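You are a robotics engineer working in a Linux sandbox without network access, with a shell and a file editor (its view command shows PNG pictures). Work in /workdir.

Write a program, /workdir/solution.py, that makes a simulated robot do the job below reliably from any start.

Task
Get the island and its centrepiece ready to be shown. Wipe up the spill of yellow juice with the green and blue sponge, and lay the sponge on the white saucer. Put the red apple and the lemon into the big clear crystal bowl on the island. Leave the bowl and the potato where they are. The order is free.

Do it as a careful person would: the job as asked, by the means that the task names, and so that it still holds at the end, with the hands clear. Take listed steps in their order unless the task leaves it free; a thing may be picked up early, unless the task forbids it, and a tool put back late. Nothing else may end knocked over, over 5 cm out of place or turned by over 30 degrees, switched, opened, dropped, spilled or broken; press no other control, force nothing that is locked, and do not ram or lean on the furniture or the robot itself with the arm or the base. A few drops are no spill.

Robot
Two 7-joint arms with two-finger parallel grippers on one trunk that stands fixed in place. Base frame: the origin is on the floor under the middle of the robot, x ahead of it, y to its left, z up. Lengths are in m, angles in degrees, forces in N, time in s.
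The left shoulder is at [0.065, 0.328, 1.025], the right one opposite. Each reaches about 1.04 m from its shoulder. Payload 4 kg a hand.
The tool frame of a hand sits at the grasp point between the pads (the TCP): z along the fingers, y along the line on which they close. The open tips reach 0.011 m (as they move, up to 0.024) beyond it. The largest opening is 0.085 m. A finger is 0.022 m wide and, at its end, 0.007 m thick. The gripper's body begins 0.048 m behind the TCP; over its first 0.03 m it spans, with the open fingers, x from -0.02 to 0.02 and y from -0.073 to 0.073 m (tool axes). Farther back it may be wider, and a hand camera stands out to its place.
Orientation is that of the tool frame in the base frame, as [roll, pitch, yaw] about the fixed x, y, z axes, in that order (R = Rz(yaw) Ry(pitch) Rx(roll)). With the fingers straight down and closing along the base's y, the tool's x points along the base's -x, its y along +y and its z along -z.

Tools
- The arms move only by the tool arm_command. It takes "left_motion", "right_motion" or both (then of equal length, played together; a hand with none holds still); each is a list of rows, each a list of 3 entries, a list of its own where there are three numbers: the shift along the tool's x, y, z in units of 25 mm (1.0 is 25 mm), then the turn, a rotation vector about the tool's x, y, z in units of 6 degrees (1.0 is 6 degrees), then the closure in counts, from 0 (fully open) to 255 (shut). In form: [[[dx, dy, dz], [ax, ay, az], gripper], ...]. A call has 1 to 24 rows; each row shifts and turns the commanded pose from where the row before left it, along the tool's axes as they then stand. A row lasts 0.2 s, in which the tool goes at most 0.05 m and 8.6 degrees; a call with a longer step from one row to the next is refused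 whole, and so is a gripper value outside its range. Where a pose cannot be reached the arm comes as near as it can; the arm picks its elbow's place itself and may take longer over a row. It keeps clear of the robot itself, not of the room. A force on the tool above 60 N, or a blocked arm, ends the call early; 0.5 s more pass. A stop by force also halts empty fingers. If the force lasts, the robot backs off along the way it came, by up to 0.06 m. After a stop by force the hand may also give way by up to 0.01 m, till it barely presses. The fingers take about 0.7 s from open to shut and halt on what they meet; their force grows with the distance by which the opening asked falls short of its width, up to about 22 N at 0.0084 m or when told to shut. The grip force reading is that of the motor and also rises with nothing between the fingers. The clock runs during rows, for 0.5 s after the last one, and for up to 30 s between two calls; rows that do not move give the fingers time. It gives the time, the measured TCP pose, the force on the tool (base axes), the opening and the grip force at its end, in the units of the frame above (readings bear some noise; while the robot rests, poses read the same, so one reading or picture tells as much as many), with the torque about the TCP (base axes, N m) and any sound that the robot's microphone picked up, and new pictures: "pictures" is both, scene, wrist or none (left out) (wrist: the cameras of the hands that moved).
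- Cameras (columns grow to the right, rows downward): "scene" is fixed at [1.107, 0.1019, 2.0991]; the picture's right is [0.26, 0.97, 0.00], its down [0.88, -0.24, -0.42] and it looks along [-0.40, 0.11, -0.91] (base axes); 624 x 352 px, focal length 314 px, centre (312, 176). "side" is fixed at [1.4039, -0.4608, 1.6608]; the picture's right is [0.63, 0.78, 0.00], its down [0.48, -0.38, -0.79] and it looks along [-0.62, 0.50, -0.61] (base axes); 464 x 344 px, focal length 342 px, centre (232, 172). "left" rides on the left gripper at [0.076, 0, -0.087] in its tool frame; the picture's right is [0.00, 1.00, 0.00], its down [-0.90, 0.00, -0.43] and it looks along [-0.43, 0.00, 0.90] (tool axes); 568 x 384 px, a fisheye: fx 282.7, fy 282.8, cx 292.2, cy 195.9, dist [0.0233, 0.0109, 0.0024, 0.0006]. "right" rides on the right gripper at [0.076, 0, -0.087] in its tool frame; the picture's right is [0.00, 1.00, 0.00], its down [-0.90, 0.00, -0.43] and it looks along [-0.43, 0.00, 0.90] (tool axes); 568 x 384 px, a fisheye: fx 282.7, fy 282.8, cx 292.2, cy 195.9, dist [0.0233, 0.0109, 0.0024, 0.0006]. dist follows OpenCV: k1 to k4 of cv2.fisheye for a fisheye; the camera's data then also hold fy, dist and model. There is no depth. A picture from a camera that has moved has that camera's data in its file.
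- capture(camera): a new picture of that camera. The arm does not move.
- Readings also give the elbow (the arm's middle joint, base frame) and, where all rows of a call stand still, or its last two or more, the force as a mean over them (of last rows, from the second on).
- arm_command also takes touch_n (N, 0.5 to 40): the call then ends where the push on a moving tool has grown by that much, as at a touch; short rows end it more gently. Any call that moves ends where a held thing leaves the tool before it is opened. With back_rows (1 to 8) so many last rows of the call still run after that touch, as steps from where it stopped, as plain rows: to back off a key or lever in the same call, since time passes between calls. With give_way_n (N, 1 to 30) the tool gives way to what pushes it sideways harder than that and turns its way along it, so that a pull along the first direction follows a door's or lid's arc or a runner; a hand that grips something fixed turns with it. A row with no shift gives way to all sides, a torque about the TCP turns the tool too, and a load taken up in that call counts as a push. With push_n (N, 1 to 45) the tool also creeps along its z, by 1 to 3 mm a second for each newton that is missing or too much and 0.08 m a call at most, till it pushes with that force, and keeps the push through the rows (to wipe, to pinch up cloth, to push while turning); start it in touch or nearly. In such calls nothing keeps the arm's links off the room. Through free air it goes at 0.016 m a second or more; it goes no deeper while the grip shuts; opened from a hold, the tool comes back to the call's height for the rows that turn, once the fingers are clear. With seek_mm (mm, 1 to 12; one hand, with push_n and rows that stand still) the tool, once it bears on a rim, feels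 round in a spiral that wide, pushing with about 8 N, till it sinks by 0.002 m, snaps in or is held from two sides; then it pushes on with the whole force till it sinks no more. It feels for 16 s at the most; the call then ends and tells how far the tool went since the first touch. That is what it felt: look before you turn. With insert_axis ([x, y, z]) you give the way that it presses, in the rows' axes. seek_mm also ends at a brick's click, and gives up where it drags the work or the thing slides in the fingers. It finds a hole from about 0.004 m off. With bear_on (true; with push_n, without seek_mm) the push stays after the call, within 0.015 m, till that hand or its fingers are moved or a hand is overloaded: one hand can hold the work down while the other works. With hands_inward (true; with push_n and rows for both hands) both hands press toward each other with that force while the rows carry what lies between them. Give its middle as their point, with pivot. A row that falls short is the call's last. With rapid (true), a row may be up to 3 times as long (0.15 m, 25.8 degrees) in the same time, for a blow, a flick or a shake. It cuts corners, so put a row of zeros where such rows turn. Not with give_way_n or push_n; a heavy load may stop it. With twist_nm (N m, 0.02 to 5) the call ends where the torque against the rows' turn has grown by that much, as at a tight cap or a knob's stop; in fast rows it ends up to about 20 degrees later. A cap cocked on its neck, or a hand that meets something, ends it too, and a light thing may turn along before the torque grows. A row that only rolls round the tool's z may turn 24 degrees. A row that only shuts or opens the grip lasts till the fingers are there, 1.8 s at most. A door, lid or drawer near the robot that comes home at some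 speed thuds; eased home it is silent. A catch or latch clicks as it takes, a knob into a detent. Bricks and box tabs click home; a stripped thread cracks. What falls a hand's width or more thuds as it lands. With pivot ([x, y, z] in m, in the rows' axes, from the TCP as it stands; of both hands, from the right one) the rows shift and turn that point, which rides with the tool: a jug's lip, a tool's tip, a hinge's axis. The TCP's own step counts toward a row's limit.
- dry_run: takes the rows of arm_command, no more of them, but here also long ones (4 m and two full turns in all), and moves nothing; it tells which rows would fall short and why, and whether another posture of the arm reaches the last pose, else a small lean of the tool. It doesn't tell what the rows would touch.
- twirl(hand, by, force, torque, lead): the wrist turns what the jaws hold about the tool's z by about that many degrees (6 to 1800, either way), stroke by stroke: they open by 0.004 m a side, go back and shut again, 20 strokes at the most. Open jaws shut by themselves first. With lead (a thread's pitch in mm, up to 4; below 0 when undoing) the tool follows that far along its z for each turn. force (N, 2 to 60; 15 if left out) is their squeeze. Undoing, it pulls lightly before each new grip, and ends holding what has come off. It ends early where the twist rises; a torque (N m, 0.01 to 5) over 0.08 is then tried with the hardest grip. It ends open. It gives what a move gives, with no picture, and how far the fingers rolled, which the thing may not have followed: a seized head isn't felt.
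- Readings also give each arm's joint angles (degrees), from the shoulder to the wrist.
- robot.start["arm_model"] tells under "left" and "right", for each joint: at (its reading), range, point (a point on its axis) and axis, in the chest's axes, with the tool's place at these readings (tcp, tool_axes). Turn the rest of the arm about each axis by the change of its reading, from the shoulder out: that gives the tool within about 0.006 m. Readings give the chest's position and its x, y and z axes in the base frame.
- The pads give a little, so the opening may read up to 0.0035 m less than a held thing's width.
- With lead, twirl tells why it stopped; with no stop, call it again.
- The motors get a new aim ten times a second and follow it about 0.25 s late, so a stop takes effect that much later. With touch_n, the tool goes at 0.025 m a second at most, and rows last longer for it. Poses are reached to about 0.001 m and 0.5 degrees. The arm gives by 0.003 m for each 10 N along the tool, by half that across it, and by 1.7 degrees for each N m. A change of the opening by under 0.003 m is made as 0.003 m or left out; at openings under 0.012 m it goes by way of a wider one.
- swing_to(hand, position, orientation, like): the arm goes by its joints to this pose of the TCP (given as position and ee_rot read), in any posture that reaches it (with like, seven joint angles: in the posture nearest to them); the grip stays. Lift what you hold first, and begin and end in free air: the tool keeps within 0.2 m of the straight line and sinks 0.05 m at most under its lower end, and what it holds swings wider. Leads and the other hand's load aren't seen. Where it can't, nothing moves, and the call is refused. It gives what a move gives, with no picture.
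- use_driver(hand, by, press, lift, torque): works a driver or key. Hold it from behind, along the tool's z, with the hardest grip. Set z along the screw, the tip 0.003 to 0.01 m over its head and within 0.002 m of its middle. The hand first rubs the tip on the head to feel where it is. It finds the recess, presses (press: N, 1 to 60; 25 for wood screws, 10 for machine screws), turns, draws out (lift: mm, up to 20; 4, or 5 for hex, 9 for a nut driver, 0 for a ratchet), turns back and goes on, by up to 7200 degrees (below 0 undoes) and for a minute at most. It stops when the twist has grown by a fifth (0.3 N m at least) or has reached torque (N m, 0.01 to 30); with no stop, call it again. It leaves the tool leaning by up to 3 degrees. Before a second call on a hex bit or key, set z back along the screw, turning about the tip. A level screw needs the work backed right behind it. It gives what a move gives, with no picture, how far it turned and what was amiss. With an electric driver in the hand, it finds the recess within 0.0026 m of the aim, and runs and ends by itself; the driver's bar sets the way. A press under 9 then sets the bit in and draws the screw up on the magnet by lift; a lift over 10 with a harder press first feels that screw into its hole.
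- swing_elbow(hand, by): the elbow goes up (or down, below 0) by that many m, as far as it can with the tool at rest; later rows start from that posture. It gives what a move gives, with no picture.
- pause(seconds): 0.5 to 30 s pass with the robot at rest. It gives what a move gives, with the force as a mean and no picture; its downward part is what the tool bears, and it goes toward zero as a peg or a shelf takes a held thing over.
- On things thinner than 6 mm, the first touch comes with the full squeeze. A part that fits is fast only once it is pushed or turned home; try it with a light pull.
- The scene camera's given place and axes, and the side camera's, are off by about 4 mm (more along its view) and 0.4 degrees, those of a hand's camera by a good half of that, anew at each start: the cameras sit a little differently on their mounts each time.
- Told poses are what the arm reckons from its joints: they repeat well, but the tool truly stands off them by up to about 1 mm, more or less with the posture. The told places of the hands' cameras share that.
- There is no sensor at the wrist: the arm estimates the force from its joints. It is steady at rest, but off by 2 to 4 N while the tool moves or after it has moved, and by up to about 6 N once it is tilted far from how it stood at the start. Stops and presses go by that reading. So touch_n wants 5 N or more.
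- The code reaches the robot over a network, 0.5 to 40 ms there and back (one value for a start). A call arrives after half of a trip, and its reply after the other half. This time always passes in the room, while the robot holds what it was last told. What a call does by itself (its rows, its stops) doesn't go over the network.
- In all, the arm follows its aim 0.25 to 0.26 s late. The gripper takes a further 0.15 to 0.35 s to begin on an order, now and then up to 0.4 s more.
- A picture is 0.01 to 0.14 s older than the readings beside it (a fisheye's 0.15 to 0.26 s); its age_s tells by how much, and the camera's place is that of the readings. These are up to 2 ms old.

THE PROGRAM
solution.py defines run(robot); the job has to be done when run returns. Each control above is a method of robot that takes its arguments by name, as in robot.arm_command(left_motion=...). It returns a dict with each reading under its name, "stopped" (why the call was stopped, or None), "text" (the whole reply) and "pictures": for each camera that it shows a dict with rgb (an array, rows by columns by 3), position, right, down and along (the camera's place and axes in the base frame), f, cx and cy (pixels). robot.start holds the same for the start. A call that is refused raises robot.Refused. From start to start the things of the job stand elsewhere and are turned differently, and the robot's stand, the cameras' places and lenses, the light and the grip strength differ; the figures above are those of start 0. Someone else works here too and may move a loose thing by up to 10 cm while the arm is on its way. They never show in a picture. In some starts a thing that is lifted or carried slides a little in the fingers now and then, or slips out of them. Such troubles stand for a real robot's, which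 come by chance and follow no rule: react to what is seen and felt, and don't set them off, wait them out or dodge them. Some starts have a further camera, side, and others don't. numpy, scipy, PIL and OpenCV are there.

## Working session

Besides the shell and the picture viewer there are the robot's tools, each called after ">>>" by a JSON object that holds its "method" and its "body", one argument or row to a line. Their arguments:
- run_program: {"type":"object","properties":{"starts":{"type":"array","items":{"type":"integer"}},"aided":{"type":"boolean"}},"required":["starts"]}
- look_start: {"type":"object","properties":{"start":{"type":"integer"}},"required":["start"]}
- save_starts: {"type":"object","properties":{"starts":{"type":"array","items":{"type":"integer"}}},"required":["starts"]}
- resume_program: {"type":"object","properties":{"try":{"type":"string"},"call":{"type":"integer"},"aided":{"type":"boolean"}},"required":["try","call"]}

Start 0 reads:
time_s: 0.0
left_position: [0.3736, 0.3352, 1.1294]
left_ee_rot: [179.9, 0.1, 179.9]
left_contact_force: [0.0, 0.0, 0.0]
left_moment: [0.0, 0.0, 0.0]
left_gripper_width: 0.0852
left_grasp_force: 0.0
left_joint angles: [108.1, -32.0, 67.3, 92.8, 29.8, 99.3, 141.0]
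left_elbow: [0.136, 0.5342, 1.3849]
right_position: [0.3735, -0.3354, 1.1293]
right_ee_rot: [-180.0, 0.0, 180.0]
right_contact_force: [0.0, 0.0, 0.0]
right_moment: [0.0, 0.0, 0.0]
right_gripper_width: 0.0852
right_grasp_force: 0.1
right_joint angles: [116.9, -42.0, 60.0, 92.7, 37.4, 107.4, 128.2]
right_elbow: [0.1931, -0.5741, 1.3409]
chest position: [0.0, 0.0002, 1.0248]
chest axes: [[1.0, 0.0, 0.0], [0.0, 1.0, 0.0], [0.0, 0.0, 1.0]]
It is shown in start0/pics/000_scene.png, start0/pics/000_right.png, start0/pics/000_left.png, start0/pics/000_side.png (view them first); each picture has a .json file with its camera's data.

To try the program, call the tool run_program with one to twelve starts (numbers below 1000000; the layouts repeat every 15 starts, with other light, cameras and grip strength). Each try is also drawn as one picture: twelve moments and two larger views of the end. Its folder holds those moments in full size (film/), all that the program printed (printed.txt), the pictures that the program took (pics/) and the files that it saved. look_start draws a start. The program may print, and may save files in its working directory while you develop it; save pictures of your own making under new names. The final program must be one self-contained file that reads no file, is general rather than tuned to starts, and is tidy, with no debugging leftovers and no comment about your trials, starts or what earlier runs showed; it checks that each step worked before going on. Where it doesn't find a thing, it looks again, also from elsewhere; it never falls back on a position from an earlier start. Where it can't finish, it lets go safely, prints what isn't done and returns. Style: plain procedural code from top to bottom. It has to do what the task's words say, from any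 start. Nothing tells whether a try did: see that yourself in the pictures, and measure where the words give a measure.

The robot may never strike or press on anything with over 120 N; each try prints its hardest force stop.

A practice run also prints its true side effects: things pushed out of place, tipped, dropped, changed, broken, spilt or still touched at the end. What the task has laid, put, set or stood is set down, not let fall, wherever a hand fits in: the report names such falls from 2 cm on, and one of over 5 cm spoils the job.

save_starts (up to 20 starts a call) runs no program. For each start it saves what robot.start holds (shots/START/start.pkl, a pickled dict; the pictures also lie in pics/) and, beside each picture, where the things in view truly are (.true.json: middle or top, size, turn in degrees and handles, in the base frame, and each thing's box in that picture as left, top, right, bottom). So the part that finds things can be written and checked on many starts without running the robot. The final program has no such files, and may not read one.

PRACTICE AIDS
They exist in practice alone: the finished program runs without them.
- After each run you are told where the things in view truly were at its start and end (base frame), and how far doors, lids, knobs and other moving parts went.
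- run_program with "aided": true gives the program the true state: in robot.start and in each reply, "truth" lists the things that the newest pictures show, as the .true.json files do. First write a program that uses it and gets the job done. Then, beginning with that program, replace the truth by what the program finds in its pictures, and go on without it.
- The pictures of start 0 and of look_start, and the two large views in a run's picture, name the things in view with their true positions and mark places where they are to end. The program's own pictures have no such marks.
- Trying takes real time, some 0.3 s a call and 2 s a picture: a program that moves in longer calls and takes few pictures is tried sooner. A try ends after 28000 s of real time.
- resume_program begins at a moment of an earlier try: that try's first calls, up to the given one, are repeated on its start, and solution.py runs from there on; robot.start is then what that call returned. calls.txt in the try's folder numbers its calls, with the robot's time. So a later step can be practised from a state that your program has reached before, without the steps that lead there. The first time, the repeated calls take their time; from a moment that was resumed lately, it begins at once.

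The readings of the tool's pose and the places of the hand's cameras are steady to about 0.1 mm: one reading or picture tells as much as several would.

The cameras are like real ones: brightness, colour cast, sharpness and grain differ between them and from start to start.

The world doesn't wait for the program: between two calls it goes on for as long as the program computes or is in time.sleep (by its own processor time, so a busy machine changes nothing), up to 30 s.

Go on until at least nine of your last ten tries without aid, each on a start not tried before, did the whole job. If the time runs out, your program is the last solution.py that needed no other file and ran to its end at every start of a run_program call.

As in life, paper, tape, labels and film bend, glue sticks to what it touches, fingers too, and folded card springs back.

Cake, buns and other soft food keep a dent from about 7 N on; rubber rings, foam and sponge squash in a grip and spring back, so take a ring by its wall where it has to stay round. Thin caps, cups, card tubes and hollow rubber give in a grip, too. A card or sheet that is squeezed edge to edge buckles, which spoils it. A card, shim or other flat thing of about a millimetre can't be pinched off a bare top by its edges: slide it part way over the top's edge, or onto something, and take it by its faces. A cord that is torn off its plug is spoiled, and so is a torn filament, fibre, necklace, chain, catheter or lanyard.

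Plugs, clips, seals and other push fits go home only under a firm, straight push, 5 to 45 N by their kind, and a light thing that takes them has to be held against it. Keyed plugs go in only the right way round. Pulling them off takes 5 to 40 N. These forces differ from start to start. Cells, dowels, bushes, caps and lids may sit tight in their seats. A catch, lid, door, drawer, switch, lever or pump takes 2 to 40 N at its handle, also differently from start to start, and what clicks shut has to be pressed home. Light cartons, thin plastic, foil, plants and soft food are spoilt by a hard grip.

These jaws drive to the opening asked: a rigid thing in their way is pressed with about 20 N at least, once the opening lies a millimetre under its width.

```bash
cd /workdir; ls -laR . | head -50; cat start0/pics/*.json
```

```text
.:
total 16
drwxr-xr-x  4 agent agent 4096 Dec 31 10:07 .
drwxr-xr-x 22 root  root  4096 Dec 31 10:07 ..
drwxr-xr-x  2 agent agent 4096 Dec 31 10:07 pics
drwxr-xr-x  3 agent agent 4096 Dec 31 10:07 start0

./pics:
total 8
drwxr-xr-x 2 agent agent 4096 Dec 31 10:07 .
drwxr-xr-x 4 agent agent 4096 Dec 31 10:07 ..

./start0:
total 12
drwxr-xr-x 3 agent agent 4096 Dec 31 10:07 .
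drwxr-xr-x 4 agent agent 4096 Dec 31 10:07 ..
drwxr-xr-x 2 agent agent 4096 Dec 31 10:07 pics

./start0/pics:
total 1204
drwxr-xr-x 2 agent agent   4096 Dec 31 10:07 .
drwxr-xr-x 3 agent agent   4096 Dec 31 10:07 ..
-rw-r--r-- 1 agent agent    268 Jan  1  1970 000_left.json
-rw-r--r-- 1 agent agent 296393 Jan  1  1970 000_left.png
-rw-r--r-- 1 agent agent    270 Jan  1  1970 000_right.json
-rw-r--r-- 1 agent agent 285067 Jan  1  1970 000_right.png
-rw-r--r-- 1 agent agent    195 Jan  1  1970 000_scene.json
-rw-r--r-- 1 agent agent 327529 Jan  1  1970 000_scene.png
-rw-r--r-- 1 agent agent    196 Jan  1  1970 000_side.json
-rw-r--r-- 1 agent agent 291459 Jan  1  1970 000_side.png
{"position": [0.2975, 0.3345, 1.2165], "right": [0.002, 1.0, 0.0024], "down": [0.9021, -0.0029, 0.4315], "along": [0.4315, 0.0012, -0.9021], "f": 282.7, "cx": 292.2, "cy": 195.9, "fy": 282.8, "dist": [0.0233, 0.0109, 0.0024, 0.0006], "model": "fisheye", "age_s": 0.23}{"position": [0.297, -0.3351, 1.2169], "right": [0.0005, 1.0, 0.0011], "down": [0.9025, -0.0009, 0.4306], "along": [0.4306, 0.0007, -0.9025], "f": 282.7, "cx": 292.2, "cy": 195.9, "fy": 282.8, "dist": [0.0233, 0.0109, 0.0024, 0.0006], "model": "fisheye", "age_s": 0.239}{"position": [1.107, 0.1019, 2.0991], "right": [0.2609, 0.9654, 0.0], "down": [0.878, -0.2373, -0.4158], "along": [-0.4014, 0.1085, -0.9095], "f": 313.7, "cx": 312.0, "cy": 176.0, "age_s": 0.022}{"position": [1.4039, -0.4608, 1.6608], "right": [0.6266, 0.7794, 0.0], "down": [0.4754, -0.3822, -0.7924], "along": [-0.6176, 0.4965, -0.61], "f": 342.3, "cx": 232.0, "cy": 172.0, "age_s": 0.039}
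```

View /workdir/start0/pics/000_scene.png

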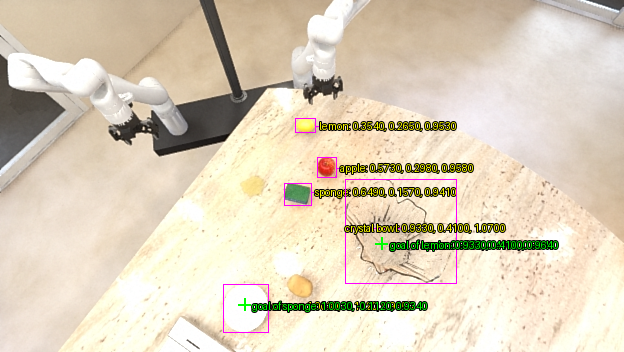

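View /workdir/start0/pics/000_right.png

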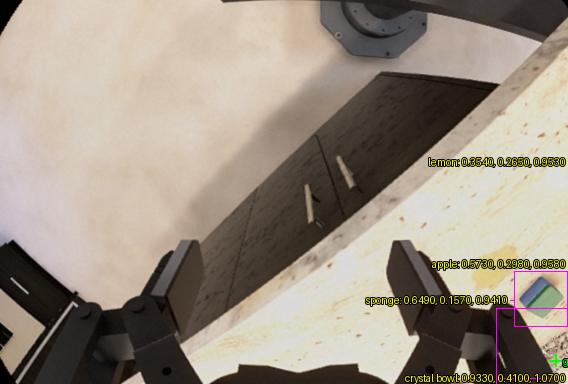

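View /workdir/start0/pics/000_left.png

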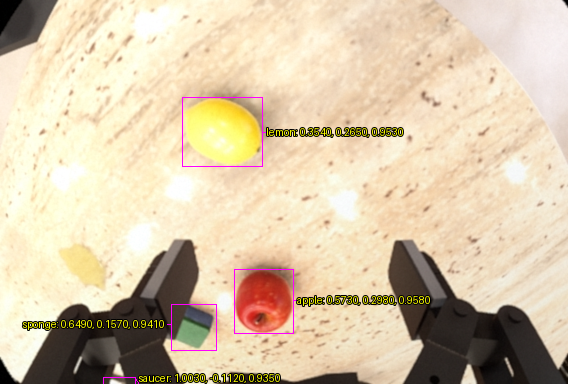

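View /workdir/start0/pics/000_side.png

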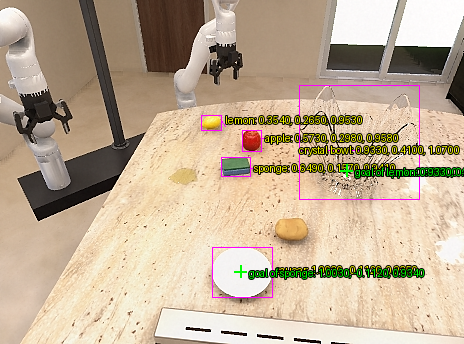

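>>> {"method": "save_starts", "body": {
  "starts": [0,1,2,3,4,5,6,7,8,9,10,11,12,13,14,15,16,17,18,19]
}}

```text
shots/0: start.pkl, pics/000_scene.true.json, pics/000_right.true.json, pics/000_left.true.json, pics/000_side.true.json
shots/1: start.pkl, pics/000_scene.true.json, pics/000_right.true.json, pics/000_left.true.json, pics/000_side.true.json
shots/2: start.pkl, pics/000_scene.true.json, pics/000_right.true.json, pics/000_left.true.json, pics/000_side.true.json
shots/3: start.pkl, pics/000_scene.true.json, pics/000_right.true.json, pics/000_left.true.json, pics/000_side.true.json
shots/4: start.pkl, pics/000_scene.true.json, pics/000_right.true.json, pics/000_left.true.json, pics/000_side.true.json
shots/5: start.pkl, pics/000_scene.true.json, pics/000_right.true.json, pics/000_left.true.json, pics/000_side.true.json
shots/6: start.pkl, pics/000_scene.true.json, pics/000_right.true.json, pics/000_left.true.json, pics/000_side.true.json
shots/7: start.pkl, pics/000_scene.true.json, pics/000_right.true.json, pics/000_left.true.json, pics/000_side.true.json
shots/8: start.pkl, pics/000_scene.true.json, pics/000_right.true.json, pics/000_left.true.json, pics/000_side.true.json
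shots/9: start.pkl, pics/000_scene.true.json, pics/000_right.true.json, pics/000_left.true.json, pics/000_side.true.json
shots/10: start.pkl, pics/000_scene.true.json, pics/000_right.true.json, pics/000_left.true.json, pics/000_side.true.json
shots/11: start.pkl, pics/000_scene.true.json, pics/000_right.true.json, pics/000_left.true.json, pics/000_side.true.json
shots/12: start.pkl, pics/000_scene.true.json, pics/000_right.true.json, pics/000_left.true.json, pics/000_side.true.json
shots/13: start.pkl, pics/000_scene.true.json, pics/000_right.true.json, pics/000_left.true.json, pics/000_side.true.json
shots/14: start.pkl, pics/000_scene.true.json, pics/000_right.true.json, pics/000_left.true.json, pics/000_side.true.json
shots/15: start.pkl, pics/000_scene.true.json, pics/000_right.true.json, pics/000_left.true.json, pics/000_side.true.json
shots/16: start.pkl, pics/000_scene.true.json, pics/000_right.true.json, pics/000_left.true.json, pics/000_side.true.json
shots/17: start.pkl, pics/000_scene.true.json, pics/000_right.true.json, pics/000_left.true.json, pics/000_side.true.json
shots/18: start.pkl, pics/000_scene.true.json, pics/000_right.true.json, pics/000_left.true.json, pics/000_side.true.json
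shots/19: start.pkl, pics/000_scene.true.json, pics/000_right.true.json, pics/000_left.true.json, pics/000_side.true.json
```

```bash
cd /workdir; ls shots/0 shots/0/pics; cat shots/0/pics/000_scene.true.json; echo; nproc; free -g; python3 -c "
import pickle,numpy as np, cv2, scipy, sys
print(sys.version, cv2.__version__, scipy.__version__, np.__version__)
s=pickle.load(open('shots/0/start.pkl','rb'))
for k,v in s.items():
    if k=='pictures':
        for c,p in v.items(): print(c,{a:(b if a!='rgb' else (b.shape,b.dtype)) for a,b in p.items()})
    else: print(k,':',v)
"; pip list 2>/dev/null
```

```text
shots/0:
pics
start.pkl

shots/0/pics:
000_left.json
000_left.png
000_left.true.json
000_right.json
000_right.png
000_right.true.json
000_scene.json
000_scene.png
000_scene.true.json
000_side.json
000_side.png
000_side.true.json
{"time_s": 0.0, "things": [{"name": "sponge", "centre": [0.649, 0.157, 0.941], "corners": [[0.653, 0.103, 0.928], [0.697, 0.181, 0.942], [0.645, 0.211, 0.928], [0.601, 0.133, 0.928]], "top_z": 0.957, "box": [284, 183, 311, 205]}, {"name": "saucer", "centre": [1.003, -0.112, 0.935], "size": [0.15, 0.148, 0.02], "yaw": 72.0, "tilt": 0, "foot_top_z": [0.925, 0.945], "box": [223, 284, 268, 332]}, {"name": "apple", "centre": [0.573, 0.298, 0.958], "size": [0.075, 0.075, 0.065], "yaw": -90.0, "tilt": 0, "foot_top_z": [0.925, 0.99], "box": [317, 157, 336, 177]}, {"name": "crystal bowl", "centre": [0.933, 0.41, 1.07], "size": [0.356, 0.259, 0.29], "yaw": -146.0, "tilt": 0, "foot_top_z": [0.925, 1.215], "box": [345, 179, 456, 283]}, {"name": "lemon", "centre": [0.354, 0.265, 0.953], "size": [0.084, 0.058, 0.057], "yaw": 66.0, "tilt": 0, "foot_top_z": [0.925, 0.982], "box": [295, 118, 315, 132]}]}
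2
               total        used        free      shared  buff/cache   available
Mem:               3           0           3           0           0           3
Swap:              0           0           0
3.13.15 (main, Aug  5 2026, 12:25:43) [GCC 15.3.0] 4.12.0 1.16.1 2.3.5
stopped : None
text : time_s: 0.0
left_position: [0.3736, 0.3352, 1.1294]
left_ee_rot: [179.9, 0.1, 179.9]
left_contact_force: [0.0, 0.0, 0.0]
left_moment: [0.0, 0.0, 0.0]
left_gripper_width: 0.0852
left_grasp_force: 0.0
left_joint angles: [108.1, -32.0, 67.3, 92.8, 29.8, 99.3, 141.0]
left_elbow: [0.136, 0.5342, 1.3849]
right_position: [0.3735, -0.3354, 1.1293]
right_ee_rot: [-180.0, 0.0, 180.0]
right_contact_force: [0.0, 0.0, 0.0]
right_moment: [0.0, 0.0, 0.0]
right_gripper_width: 0.0852
right_grasp_force: 0.1
right_joint angles: [116.9, -42.0, 60.0, 92.7, 37.4, 107.4, 128.2]
right_elbow: [0.1931, -0.5741, 1.3409]
chest position: [0.0, 0.0002, 1.0248]
chest axes: [[1.0, 0.0, 0.0], [0.0, 1.0, 0.0], [0.0, 0.0, 1.0]]
time_s : 0.0
left_position : [0.3736, 0.3352, 1.1294]
left_ee_rot : [179.9, 0.1, 179.9]
left_contact_force : [0.0, 0.0, 0.0]
left_moment : [0.0, 0.0, 0.0]
left_gripper_width : 0.0852
left_grasp_force : 0.0
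left_joint angles : [108.1, -32.0, 67.3, 92.8, 29.8, 99.3, 141.0]
left_elbow : [0.136, 0.5342, 1.3849]
right_position : [0.3735, -0.3354, 1.1293]
right_ee_rot : [-180.0, 0.0, 180.0]
right_contact_force : [0.0, 0.0, 0.0]
right_moment : [0.0, 0.0, 0.0]
right_gripper_width : 0.0852
right_grasp_force : 0.1
right_joint angles : [116.9, -42.0, 60.0, 92.7, 37.4, 107.4, 128.2]
right_elbow : [0.1931, -0.5741, 1.3409]
chest position : [0.0, 0.0002, 1.0248]
chest axes : [[1.0, 0.0, 0.0], [0.0, 1.0, 0.0], [0.0, 0.0, 1.0]]
scene {'position': array([1.107 , 0.1019, 2.0991]), 'right': array([0.2609, 0.9654, 0.    ]), 'down': array([ 0.878 , -0.2373, -0.4158]), 'along': array([-0.4014,  0.1085, -0.9095]), 'f': 313.7, 'cx': 312.0, 'cy': 176.0, 'age_s': 0.022, 'rgb': ((352, 624, 3), dtype('uint8'))}
right {'position': array([ 0.297 , -0.3351,  1.2169]), 'right': array([5.0e-04, 1.0e+00, 1.1e-03]), 'down': array([ 9.025e-01, -9.000e-04,  4.306e-01]), 'along': array([ 4.306e-01,  7.000e-04, -9.025e-01]), 'f': 282.7, 'cx': 292.2, 'cy': 195.9, 'fy': 282.8, 'dist': array([0.0233, 0.0109, 0.0024, 0.0006]), 'model': 'fisheye', 'age_s': 0.239, 'rgb': ((384, 568, 3), dtype('uint8'))}
left {'position': array([0.2975, 0.3345, 1.2165]), 'right': array([0.002 , 1.    , 0.0024]), 'down': array([ 0.9021, -0.0029,  0.4315]), 'along': array([ 0.4315,  0.0012, -0.9021]), 'f': 282.7, 'cx': 292.2, 'cy': 195.9, 'fy': 282.8, 'dist': array([0.0233, 0.0109, 0.0024, 0.0006]), 'model': 'fisheye', 'age_s': 0.23, 'rgb': ((384, 568, 3), dtype('uint8'))}
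side {'position': array([ 1.4039, -0.4608,  1.6608]), 'right': array([0.6266, 0.7794, 0.    ]), 'down': array([ 0.4754, -0.3822, -0.7924]), 'along': array([-0.6176,  0.4965, -0.61  ]), 'f': 342.3, 'cx': 232.0, 'cy': 172.0, 'age_s': 0.039, 'rgb': ((344, 464, 3), dtype('uint8'))}
arm_model : {'left': {'at': [108.09, -31.98, 67.3, 92.84, 29.8, 99.33, 141.03], 'range': [[-175.0, 175.0], [-126.0, 126.0], [-175.0, 175.0], [2.0, 145.0], [-175.0, 175.0], [-117.0, 117.0], [-175.0, 175.0]], 'point': [[0.06, 0.33, -0.1284], [0.0651, 0.3283, 0.0], [0.1058, 0.4323, 0.1784], [0.1365, 0.5342, 0.36], [0.2923, 0.4006, 0.3969], [0.3734, 0.3346, 0.4141], [0.3734, 0.3348, 0.2466]], 'axis': [[0.0, 0.0, -1.0], [0.9506, -0.3105, 0.0], [0.1645, 0.5035, 0.8482], [0.6097, 0.6241, -0.4887], [0.7663, -0.6218, 0.162], [0.6299, 0.7767, 0.0019], [0.0011, 0.0016, -1.0]], 'slides': [False, False, False, False, False, False, False], 'tcp': [0.3736, 0.335, 0.1046], 'tool_axes': [[-1.0, 0.0012, -0.0011], [0.0012, 1.0, 0.0016], [0.0011, 0.0016, -1.0]]}, 'right': {'at': [116.86, -42.02, 59.98, 92.73, 37.39, 107.39, 128.17], 'range': [[-175.0, 175.0], [-126.0, 126.0], [-175.0, 175.0], [2.0, 145.0], [-175.0, 175.0], [-117.0, 117.0], [-175.0, 175.0]], 'point': [[0.06, -0.33, -0.1284], [0.0648, -0.3276, 0.0], [0.1341, -0.4503, 0.1563], [0.193, -0.5737, 0.3163], [0.3112, -0.4151, 0.3823], [0.3735, -0.3355, 0.414], [0.3734, -0.3353, 0.2466]], 'axis': [[0.0, 0.0, 1.0], [-0.8921, -0.4518, 0.0], [-0.3024, 0.5971, -0.743], [-0.737, 0.3478, 0.5796], [-0.5894, -0.7504, -0.2991], [-0.7864, 0.6177, 0.0001], [-0.0001, -0.0003, 1.0]], 'slides': [False, False, False, False, False, False, False], 'tcp': [0.3734, -0.3353, 0.1045], 'tool_axes': [[-1.0, -0.0004, -0.0001], [-0.0004, 1.0, 0.0003], [0.0001, 0.0003, -1.0]]}}
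```

```bash
cd /workdir; mkdir -p dev; cat > dev/mont.py <<'E'
import pickle,numpy as np,cv2,json,sys
for s in range(20):
    d=pickle.load(open(f'shots/{s}/start.pkl','rb'))
    t={}
    for c in d['pictures']:
        for x in json.load(open(f'shots/{s}/pics/000_{c}.true.json'))['things']: t[x['name']]=x
    print(s,list(d['pictures']),d['left_position'],d['right_position'],d['chest position'],d['pictures']['scene']['position'],d['pictures']['scene']['f'],d['pictures']['scene']['rgb'].shape, d['pictures']['side']['position'] if 'side' in d['pictures'] else None)
    print('    ',[(k,v['centre'],v.get('yaw'),v.get('size')) for k,v in t.items()])
for cam,w,h in(('scene',624,352),('side',464,344),('left',568,384),('right',568,384)):
  for part,rng in enumerate((range(0,9),range(9,18))):
    ims=[]
    for s in rng:
        d=pickle.load(open(f'shots/{s}/start.pkl','rb'))
        im=cv2.resize(d['pictures'][cam]['rgb'],(w,h))[:,:,::-1].copy()
        cv2.putText(im,str(s),(5,25),0,1,(0,0,255),2); ims.append(im)
    cv2.imwrite(f'dev/m_{cam}{part}.png',np.vstack([np.hstack(ims[i:i+3]) for i in (0,3,6)]))
E
python3 dev/mont.py
```

```text
0 ['scene', 'right', 'left', 'side'] [0.3736, 0.3352, 1.1294] [0.3735, -0.3354, 1.1293] [0.0, 0.0002, 1.0248] [1.107  0.1019 2.0991] 313.7 (352, 624, 3) [ 1.4039 -0.4608  1.6608]
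     [('sponge', [0.649, 0.157, 0.941], None, None), ('saucer', [1.003, -0.112, 0.935], 72.0, [0.15, 0.148, 0.02]), ('apple', [0.573, 0.298, 0.958], -90.0, [0.075, 0.075, 0.065]), ('crystal bowl', [0.933, 0.41, 1.07], -146.0, [0.356, 0.259, 0.29]), ('lemon', [0.354, 0.265, 0.953], 66.0, [0.084, 0.058, 0.057])]
1 ['scene', 'right', 'left', 'side'] [0.3739, 0.3353, 1.1295] [0.3734, -0.3352, 1.1292] [0.0001, 0.0001, 1.0247] [0.8137 0.4343 2.1588] 285.4 (352, 624, 3) [ 1.6134 -0.337   2.1117]
     [('sponge', [0.289, 0.139, 0.941], None, None), ('saucer', [0.303, -0.172, 0.935], -16.0, [0.15, 0.148, 0.02]), ('apple', [0.424, 0.46, 0.958], 157.0, [0.075, 0.075, 0.065]), ('crystal bowl', [1.0, 0.18, 1.07], 169.0, [0.356, 0.259, 0.29]), ('lemon', [0.524, 0.399, 0.953], -93.0, [0.084, 0.058, 0.057]), ('potato', [0.578, -0.09, 0.951], -180.0, [0.092, 0.064, 0.052])]
2 ['scene', 'right', 'left', 'side'] [0.3735, 0.3355, 1.1291] [0.3734, -0.3351, 1.1289] [0.0001, -0.0, 1.0248] [0.984  0.0138 2.2359] 306.8 (352, 624, 3) [1.2194 0.6837 1.914 ]
     [('sponge', [0.3, 0.223, 0.941], None, None), ('saucer', [0.399, -0.068, 0.935], -78.0, [0.15, 0.148, 0.02]), ('apple', [0.456, 0.511, 0.958], 158.0, [0.075, 0.075, 0.065]), ('crystal bowl', [1.0, 0.18, 1.07], 169.0, [0.356, 0.259, 0.29]), ('lemon', [0.351, 0.401, 0.953], -113.0, [0.084, 0.058, 0.057]), ('potato', [0.567, -0.09, 0.951], -180.0, [0.092, 0.064, 0.052])]
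3 ['scene', 'right', 'left', 'side'] [0.3742, 0.3354, 1.1295] [0.3735, -0.3358, 1.1292] [-0.0, 0.0, 1.0248] [ 0.9038 -0.3341  2.2436] 250.6 (352, 624, 3) [0.9666 0.6622 1.7519]
     [('sponge', [0.501, -0.518, 0.941], None, None), ('saucer', [0.325, -0.739, 0.935], -162.0, [0.15, 0.148, 0.02]), ('apple', [0.267, -0.195, 0.958], -64.0, [0.075, 0.075, 0.065]), ('crystal bowl', [0.95, -0.37, 1.07], 169.0, [0.356, 0.259, 0.29]), ('lemon', [0.574, -0.046, 0.953], -138.0, [0.084, 0.058, 0.057]), ('potato', [0.563, -0.64, 0.951], -180.0, [0.092, 0.064, 0.052])]
4 ['scene', 'right', 'left', 'side'] [0.3735, 0.3359, 1.1293] [0.3735, -0.3357, 1.1292] [0.0002, 0.0001, 1.0249] [0.4803 0.1694 2.2565] 428.5 (352, 624, 3) [ 1.5358 -0.0136  1.862 ]
     [('sponge', [0.259, -0.345, 0.941], None, None), ('saucer', [0.225, -0.817, 0.935], -91.0, [0.15, 0.148, 0.02]), ('apple', [0.233, -0.203, 0.958], -155.0, [0.075, 0.075, 0.065]), ('crystal bowl', [0.95, -0.37, 1.07], 169.0, [0.356, 0.259, 0.29]), ('lemon', [0.431, -0.171, 0.953], 53.0, [0.084, 0.058, 0.057]), ('potato', [0.533, -0.64, 0.951], -180.0, [0.092, 0.064, 0.052])]
5 ['scene', 'right', 'left', 'side'] [0.3746, 0.3346, 1.1294] [0.3734, -0.3353, 1.1292] [-0.0002, -0.0001, 1.0249] [ 0.8219 -0.0367  2.189 ] 282.4 (352, 624, 3) [ 1.2434 -0.6673  1.7218]
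     [('sponge', [0.491, -0.107, 0.941], None, None), ('saucer', [0.82, -0.346, 0.935], 71.0, [0.15, 0.148, 0.02]), ('apple', [0.416, 0.033, 0.958], -72.0, [0.075, 0.075, 0.065]), ('crystal bowl', [0.933, 0.41, 1.07], -146.0, [0.356, 0.259, 0.29]), ('lemon', [0.478, 0.165, 0.953], -32.0, [0.084, 0.058, 0.057])]
6 ['scene', 'right', 'left', 'side'] [0.3738, 0.3349, 1.1293] [0.3739, -0.3355, 1.1295] [0.0, 0.0, 1.0248] [0.9255 0.2477 2.1611] 218.4 (352, 624, 3) [ 0.9856 -0.6358  1.8452]
     [('sponge', [0.533, -0.08, 0.941], None, None), ('saucer', [0.366, -0.168, 0.935], 11.0, [0.15, 0.148, 0.02]), ('apple', [0.566, 0.495, 0.958], 170.0, [0.075, 0.075, 0.065]), ('crystal bowl', [1.0, 0.18, 1.07], 169.0, [0.356, 0.259, 0.29]), ('lemon', [0.595, 0.314, 0.953], 104.0, [0.084, 0.058, 0.057]), ('potato', [0.65, -0.147, 0.951], -180.0, [0.092, 0.064, 0.052])]
7 ['scene', 'right', 'left', 'side'] [0.3741, 0.335, 1.1295] [0.3737, -0.3351, 1.1294] [0.0, 0.0, 1.0248] [ 0.7812 -0.4152  2.2189] 438.2 (352, 624, 3) [0.9517 0.5454 2.1101]
     [('sponge', [0.441, -0.109, 0.941], None, None), ('saucer', [0.674, -0.287, 0.935], -29.0, [0.15, 0.148, 0.02]), ('apple', [0.642, 0.28, 0.958], 4.0, [0.075, 0.075, 0.065]), ('crystal bowl', [1.0, 0.18, 1.07], 169.0, [0.356, 0.259, 0.29]), ('lemon', [0.416, 0.323, 0.953], -149.0, [0.084, 0.058, 0.057])]
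8 ['scene', 'right', 'left', 'side'] [0.3737, 0.3352, 1.1294] [0.1639, -0.6556, 1.1294] [-0.0001, 0.0, 1.0248] [ 0.6169 -0.2073  2.2426] 240.4 (352, 624, 3) [ 1.4932 -0.57    1.8149]
     [('sponge', [0.388, -0.694, 0.941], None, None), ('saucer', [0.729, -0.8, 0.935], 161.0, [0.15, 0.148, 0.02]), ('apple', [0.424, -0.232, 0.958], 129.0, [0.075, 0.075, 0.065]), ('crystal bowl', [0.95, -0.37, 1.07], 169.0, [0.356, 0.259, 0.29]), ('lemon', [0.381, -0.052, 0.953], -108.0, [0.084, 0.058, 0.057])]
9 ['scene', 'right', 'left', 'side'] [0.3738, 0.3349, 1.129] [0.3738, -0.3354, 1.1293] [-0.0003, 0.0002, 1.0247] [0.7831 0.2113 2.2464] 312.7 (352, 624, 3) [ 1.416  -0.9382  1.9174]
     [('sponge', [0.857, -0.049, 0.941], None, None), ('saucer', [1.007, -0.153, 0.935], 102.0, [0.15, 0.148, 0.02]), ('apple', [0.298, 0.161, 0.958], 92.0, [0.075, 0.075, 0.065]), ('crystal bowl', [0.933, 0.41, 1.07], -146.0, [0.356, 0.259, 0.29]), ('lemon', [0.577, 0.378, 0.953], 95.0, [0.084, 0.058, 0.057])]
10 ['scene', 'right', 'left', 'side'] [0.3736, 0.3361, 1.1291] [0.3735, -0.3352, 1.1291] [0.0002, 0.0, 1.0248] [ 1.0791 -0.3003  2.2439] 338.8 (352, 624, 3) [ 1.6332 -0.2824  1.8146]
     [('sponge', [0.34, -0.608, 0.941], None, None), ('saucer', [0.383, -0.833, 0.935], 64.0, [0.15, 0.148, 0.02]), ('apple', [0.392, -0.169, 0.958], -96.0, [0.075, 0.075, 0.065]), ('crystal bowl', [0.95, -0.37, 1.07], 169.0, [0.356, 0.259, 0.29]), ('lemon', [0.477, -0.288, 0.953], -163.0, [0.084, 0.058, 0.057])]
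11 ['scene', 'right', 'left', 'side'] [0.3738, 0.3354, 1.1298] [0.3736, -0.3355, 1.1294] [-0.0001, -0.0002, 1.0247] [0.8398 0.0028 2.1626] 282.4 (352, 624, 3) [ 1.1855 -0.4527  1.845 ]
     [('sponge', [0.318, -0.063, 0.941], None, None), ('saucer', [0.459, -0.287, 0.935], 82.0, [0.15, 0.148, 0.02]), ('apple', [0.331, 0.184, 0.958], -89.0, [0.075, 0.075, 0.065]), ('crystal bowl', [1.0, 0.18, 1.07], 169.0, [0.356, 0.259, 0.29]), ('lemon', [0.508, 0.535, 0.953], 38.0, [0.084, 0.058, 0.057]), ('potato', [0.527, -0.09, 0.951], -180.0, [0.092, 0.064, 0.052])]
12 ['scene', 'right', 'left', 'side'] [0.3738, 0.3354, 1.1293] [0.1744, -0.6559, 1.1292] [-0.0, 0.0, 1.0248] [0.6678 0.1833 2.1985] 436.8 (352, 624, 3) [ 1.3055 -0.8118  1.9317]
     [('sponge', [0.607, -0.446, 0.941], None, None), ('saucer', [0.396, -0.787, 0.935], -80.0, [0.15, 0.148, 0.02]), ('apple', [0.415, -0.097, 0.958], 104.0, [0.075, 0.075, 0.065]), ('crystal bowl', [0.95, -0.37, 1.07], 169.0, [0.356, 0.259, 0.29]), ('lemon', [0.598, -0.17, 0.953], -166.0, [0.084, 0.058, 0.057])]
13 ['scene', 'right', 'left', 'side'] [0.3733, 0.3352, 1.1292] [0.3735, -0.3357, 1.1291] [0.0, -0.0001, 1.0249] [ 0.774  -0.0573  2.248 ] 284.3 (352, 624, 3) [ 1.3996 -0.5352  1.775 ]
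     [('sponge', [0.484, -0.158, 0.941], None, None), ('saucer', [0.766, -0.422, 0.935], 35.0, [0.15, 0.148, 0.02]), ('apple', [0.418, 0.107, 0.958], 32.0, [0.075, 0.075, 0.065]), ('crystal bowl', [0.933, 0.41, 1.07], -146.0, [0.356, 0.259, 0.29]), ('lemon', [0.287, 0.129, 0.953], -58.0, [0.084, 0.058, 0.057])]
14 ['scene', 'right', 'left', 'side'] [0.3733, 0.3351, 1.129] [0.3736, -0.3355, 1.1291] [0.0001, -0.0001, 1.0249] [ 0.9265 -0.2188  2.2558] 276.1 (352, 624, 3) [ 1.8951 -0.4363  1.9049]
     [('sponge', [0.271, -0.506, 0.941], None, None), ('saucer', [0.23, -0.709, 0.935], 92.0, [0.15, 0.148, 0.02]), ('apple', [0.51, -0.084, 0.958], 119.0, [0.075, 0.075, 0.065]), ('crystal bowl', [0.95, -0.37, 1.07], 169.0, [0.356, 0.259, 0.29]), ('lemon', [0.234, -0.199, 0.953], 107.0, [0.084, 0.058, 0.057]), ('potato', [0.527, -0.64, 0.951], -180.0, [0.092, 0.064, 0.052])]
15 ['scene', 'right', 'left', 'side'] [0.3735, 0.3355, 1.1289] [0.3734, -0.3349, 1.1294] [0.0001, 0.0, 1.0248] [ 0.8383 -0.1419  2.1352] 311.2 (352, 624, 3) [1.4328 0.058  1.8874]
     [('sponge', [0.649, 0.157, 0.941], None, None), ('saucer', [1.003, -0.112, 0.935], 72.0, [0.15, 0.148, 0.02]), ('apple', [0.573, 0.298, 0.958], -90.0, [0.075, 0.075, 0.065]), ('crystal bowl', [0.933, 0.41, 1.07], -146.0, [0.356, 0.259, 0.29]), ('lemon', [0.354, 0.265, 0.953], 66.0, [0.084, 0.058, 0.057])]
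16 ['scene', 'right', 'left', 'side'] [0.3734, 0.3353, 1.1294] [0.374, -0.3353, 1.1293] [-0.0, 0.0001, 1.0248] [ 0.784  -0.1936  2.1835] 450.9 (352, 624, 3) [1.4172 0.2044 1.8929]
     [('sponge', [0.289, 0.139, 0.941], None, None), ('saucer', [0.303, -0.172, 0.935], -16.0, [0.15, 0.148, 0.02]), ('apple', [0.424, 0.46, 0.958], 157.0, [0.075, 0.075, 0.065]), ('crystal bowl', [1.0, 0.18, 1.07], 169.0, [0.356, 0.259, 0.29]), ('lemon', [0.524, 0.399, 0.953], -93.0, [0.084, 0.058, 0.057]), ('potato', [0.578, -0.09, 0.951], -180.0, [0.092, 0.064, 0.052])]
17 ['scene', 'right', 'left', 'side'] [0.3733, 0.3351, 1.1291] [0.3742, -0.3346, 1.1296] [-0.0001, -0.0002, 1.0249] [ 0.7774 -0.0568  2.277 ] 474.1 (352, 624, 3) [0.9625 0.6389 2.0996]
     [('sponge', [0.3, 0.223, 0.941], None, None), ('saucer', [0.399, -0.068, 0.935], -78.0, [0.15, 0.148, 0.02]), ('apple', [0.456, 0.511, 0.958], 158.0, [0.075, 0.075, 0.065]), ('crystal bowl', [1.0, 0.18, 1.07], 169.0, [0.356, 0.259, 0.29]), ('lemon', [0.351, 0.401, 0.953], -113.0, [0.084, 0.058, 0.057]), ('potato', [0.567, -0.09, 0.951], -180.0, [0.092, 0.064, 0.052])]
18 ['scene', 'right', 'left', 'side'] [0.3743, 0.3356, 1.1294] [0.3735, -0.3355, 1.1293] [0.0004, -0.0002, 1.0248] [ 0.9784 -0.3621  2.2187] 265.4 (352, 624, 3) [1.7473 0.1628 2.0297]
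     [('sponge', [0.501, -0.518, 0.941], None, None), ('saucer', [0.325, -0.739, 0.935], -162.0, [0.15, 0.148, 0.02]), ('apple', [0.267, -0.195, 0.958], -64.0, [0.075, 0.075, 0.065]), ('crystal bowl', [0.95, -0.37, 1.07], 169.0, [0.356, 0.259, 0.29]), ('lemon', [0.574, -0.046, 0.953], -138.0, [0.084, 0.058, 0.057]), ('potato', [0.563, -0.64, 0.951], -180.0, [0.092, 0.064, 0.052])]
19 ['scene', 'right', 'left', 'side'] [0.3737, 0.3353, 1.1294] [0.3738, -0.3354, 1.1292] [-0.0002, -0.0001, 1.0248] [ 0.4968 -0.2079  2.341 ] 308.2 (352, 624, 3) [ 1.4305 -0.6064  1.957 ]
     [('sponge', [0.259, -0.345, 0.941], None, None), ('saucer', [0.225, -0.817, 0.935], -91.0, [0.15, 0.148, 0.02]), ('apple', [0.233, -0.203, 0.958], -155.0, [0.075, 0.075, 0.065]), ('crystal bowl', [0.95, -0.37, 1.07], 169.0, [0.356, 0.259, 0.29]), ('lemon', [0.431, -0.171, 0.953], 53.0, [0.084, 0.058, 0.057]), ('potato', [0.533, -0.64, 0.951], -180.0, [0.092, 0.064, 0.052])]
```

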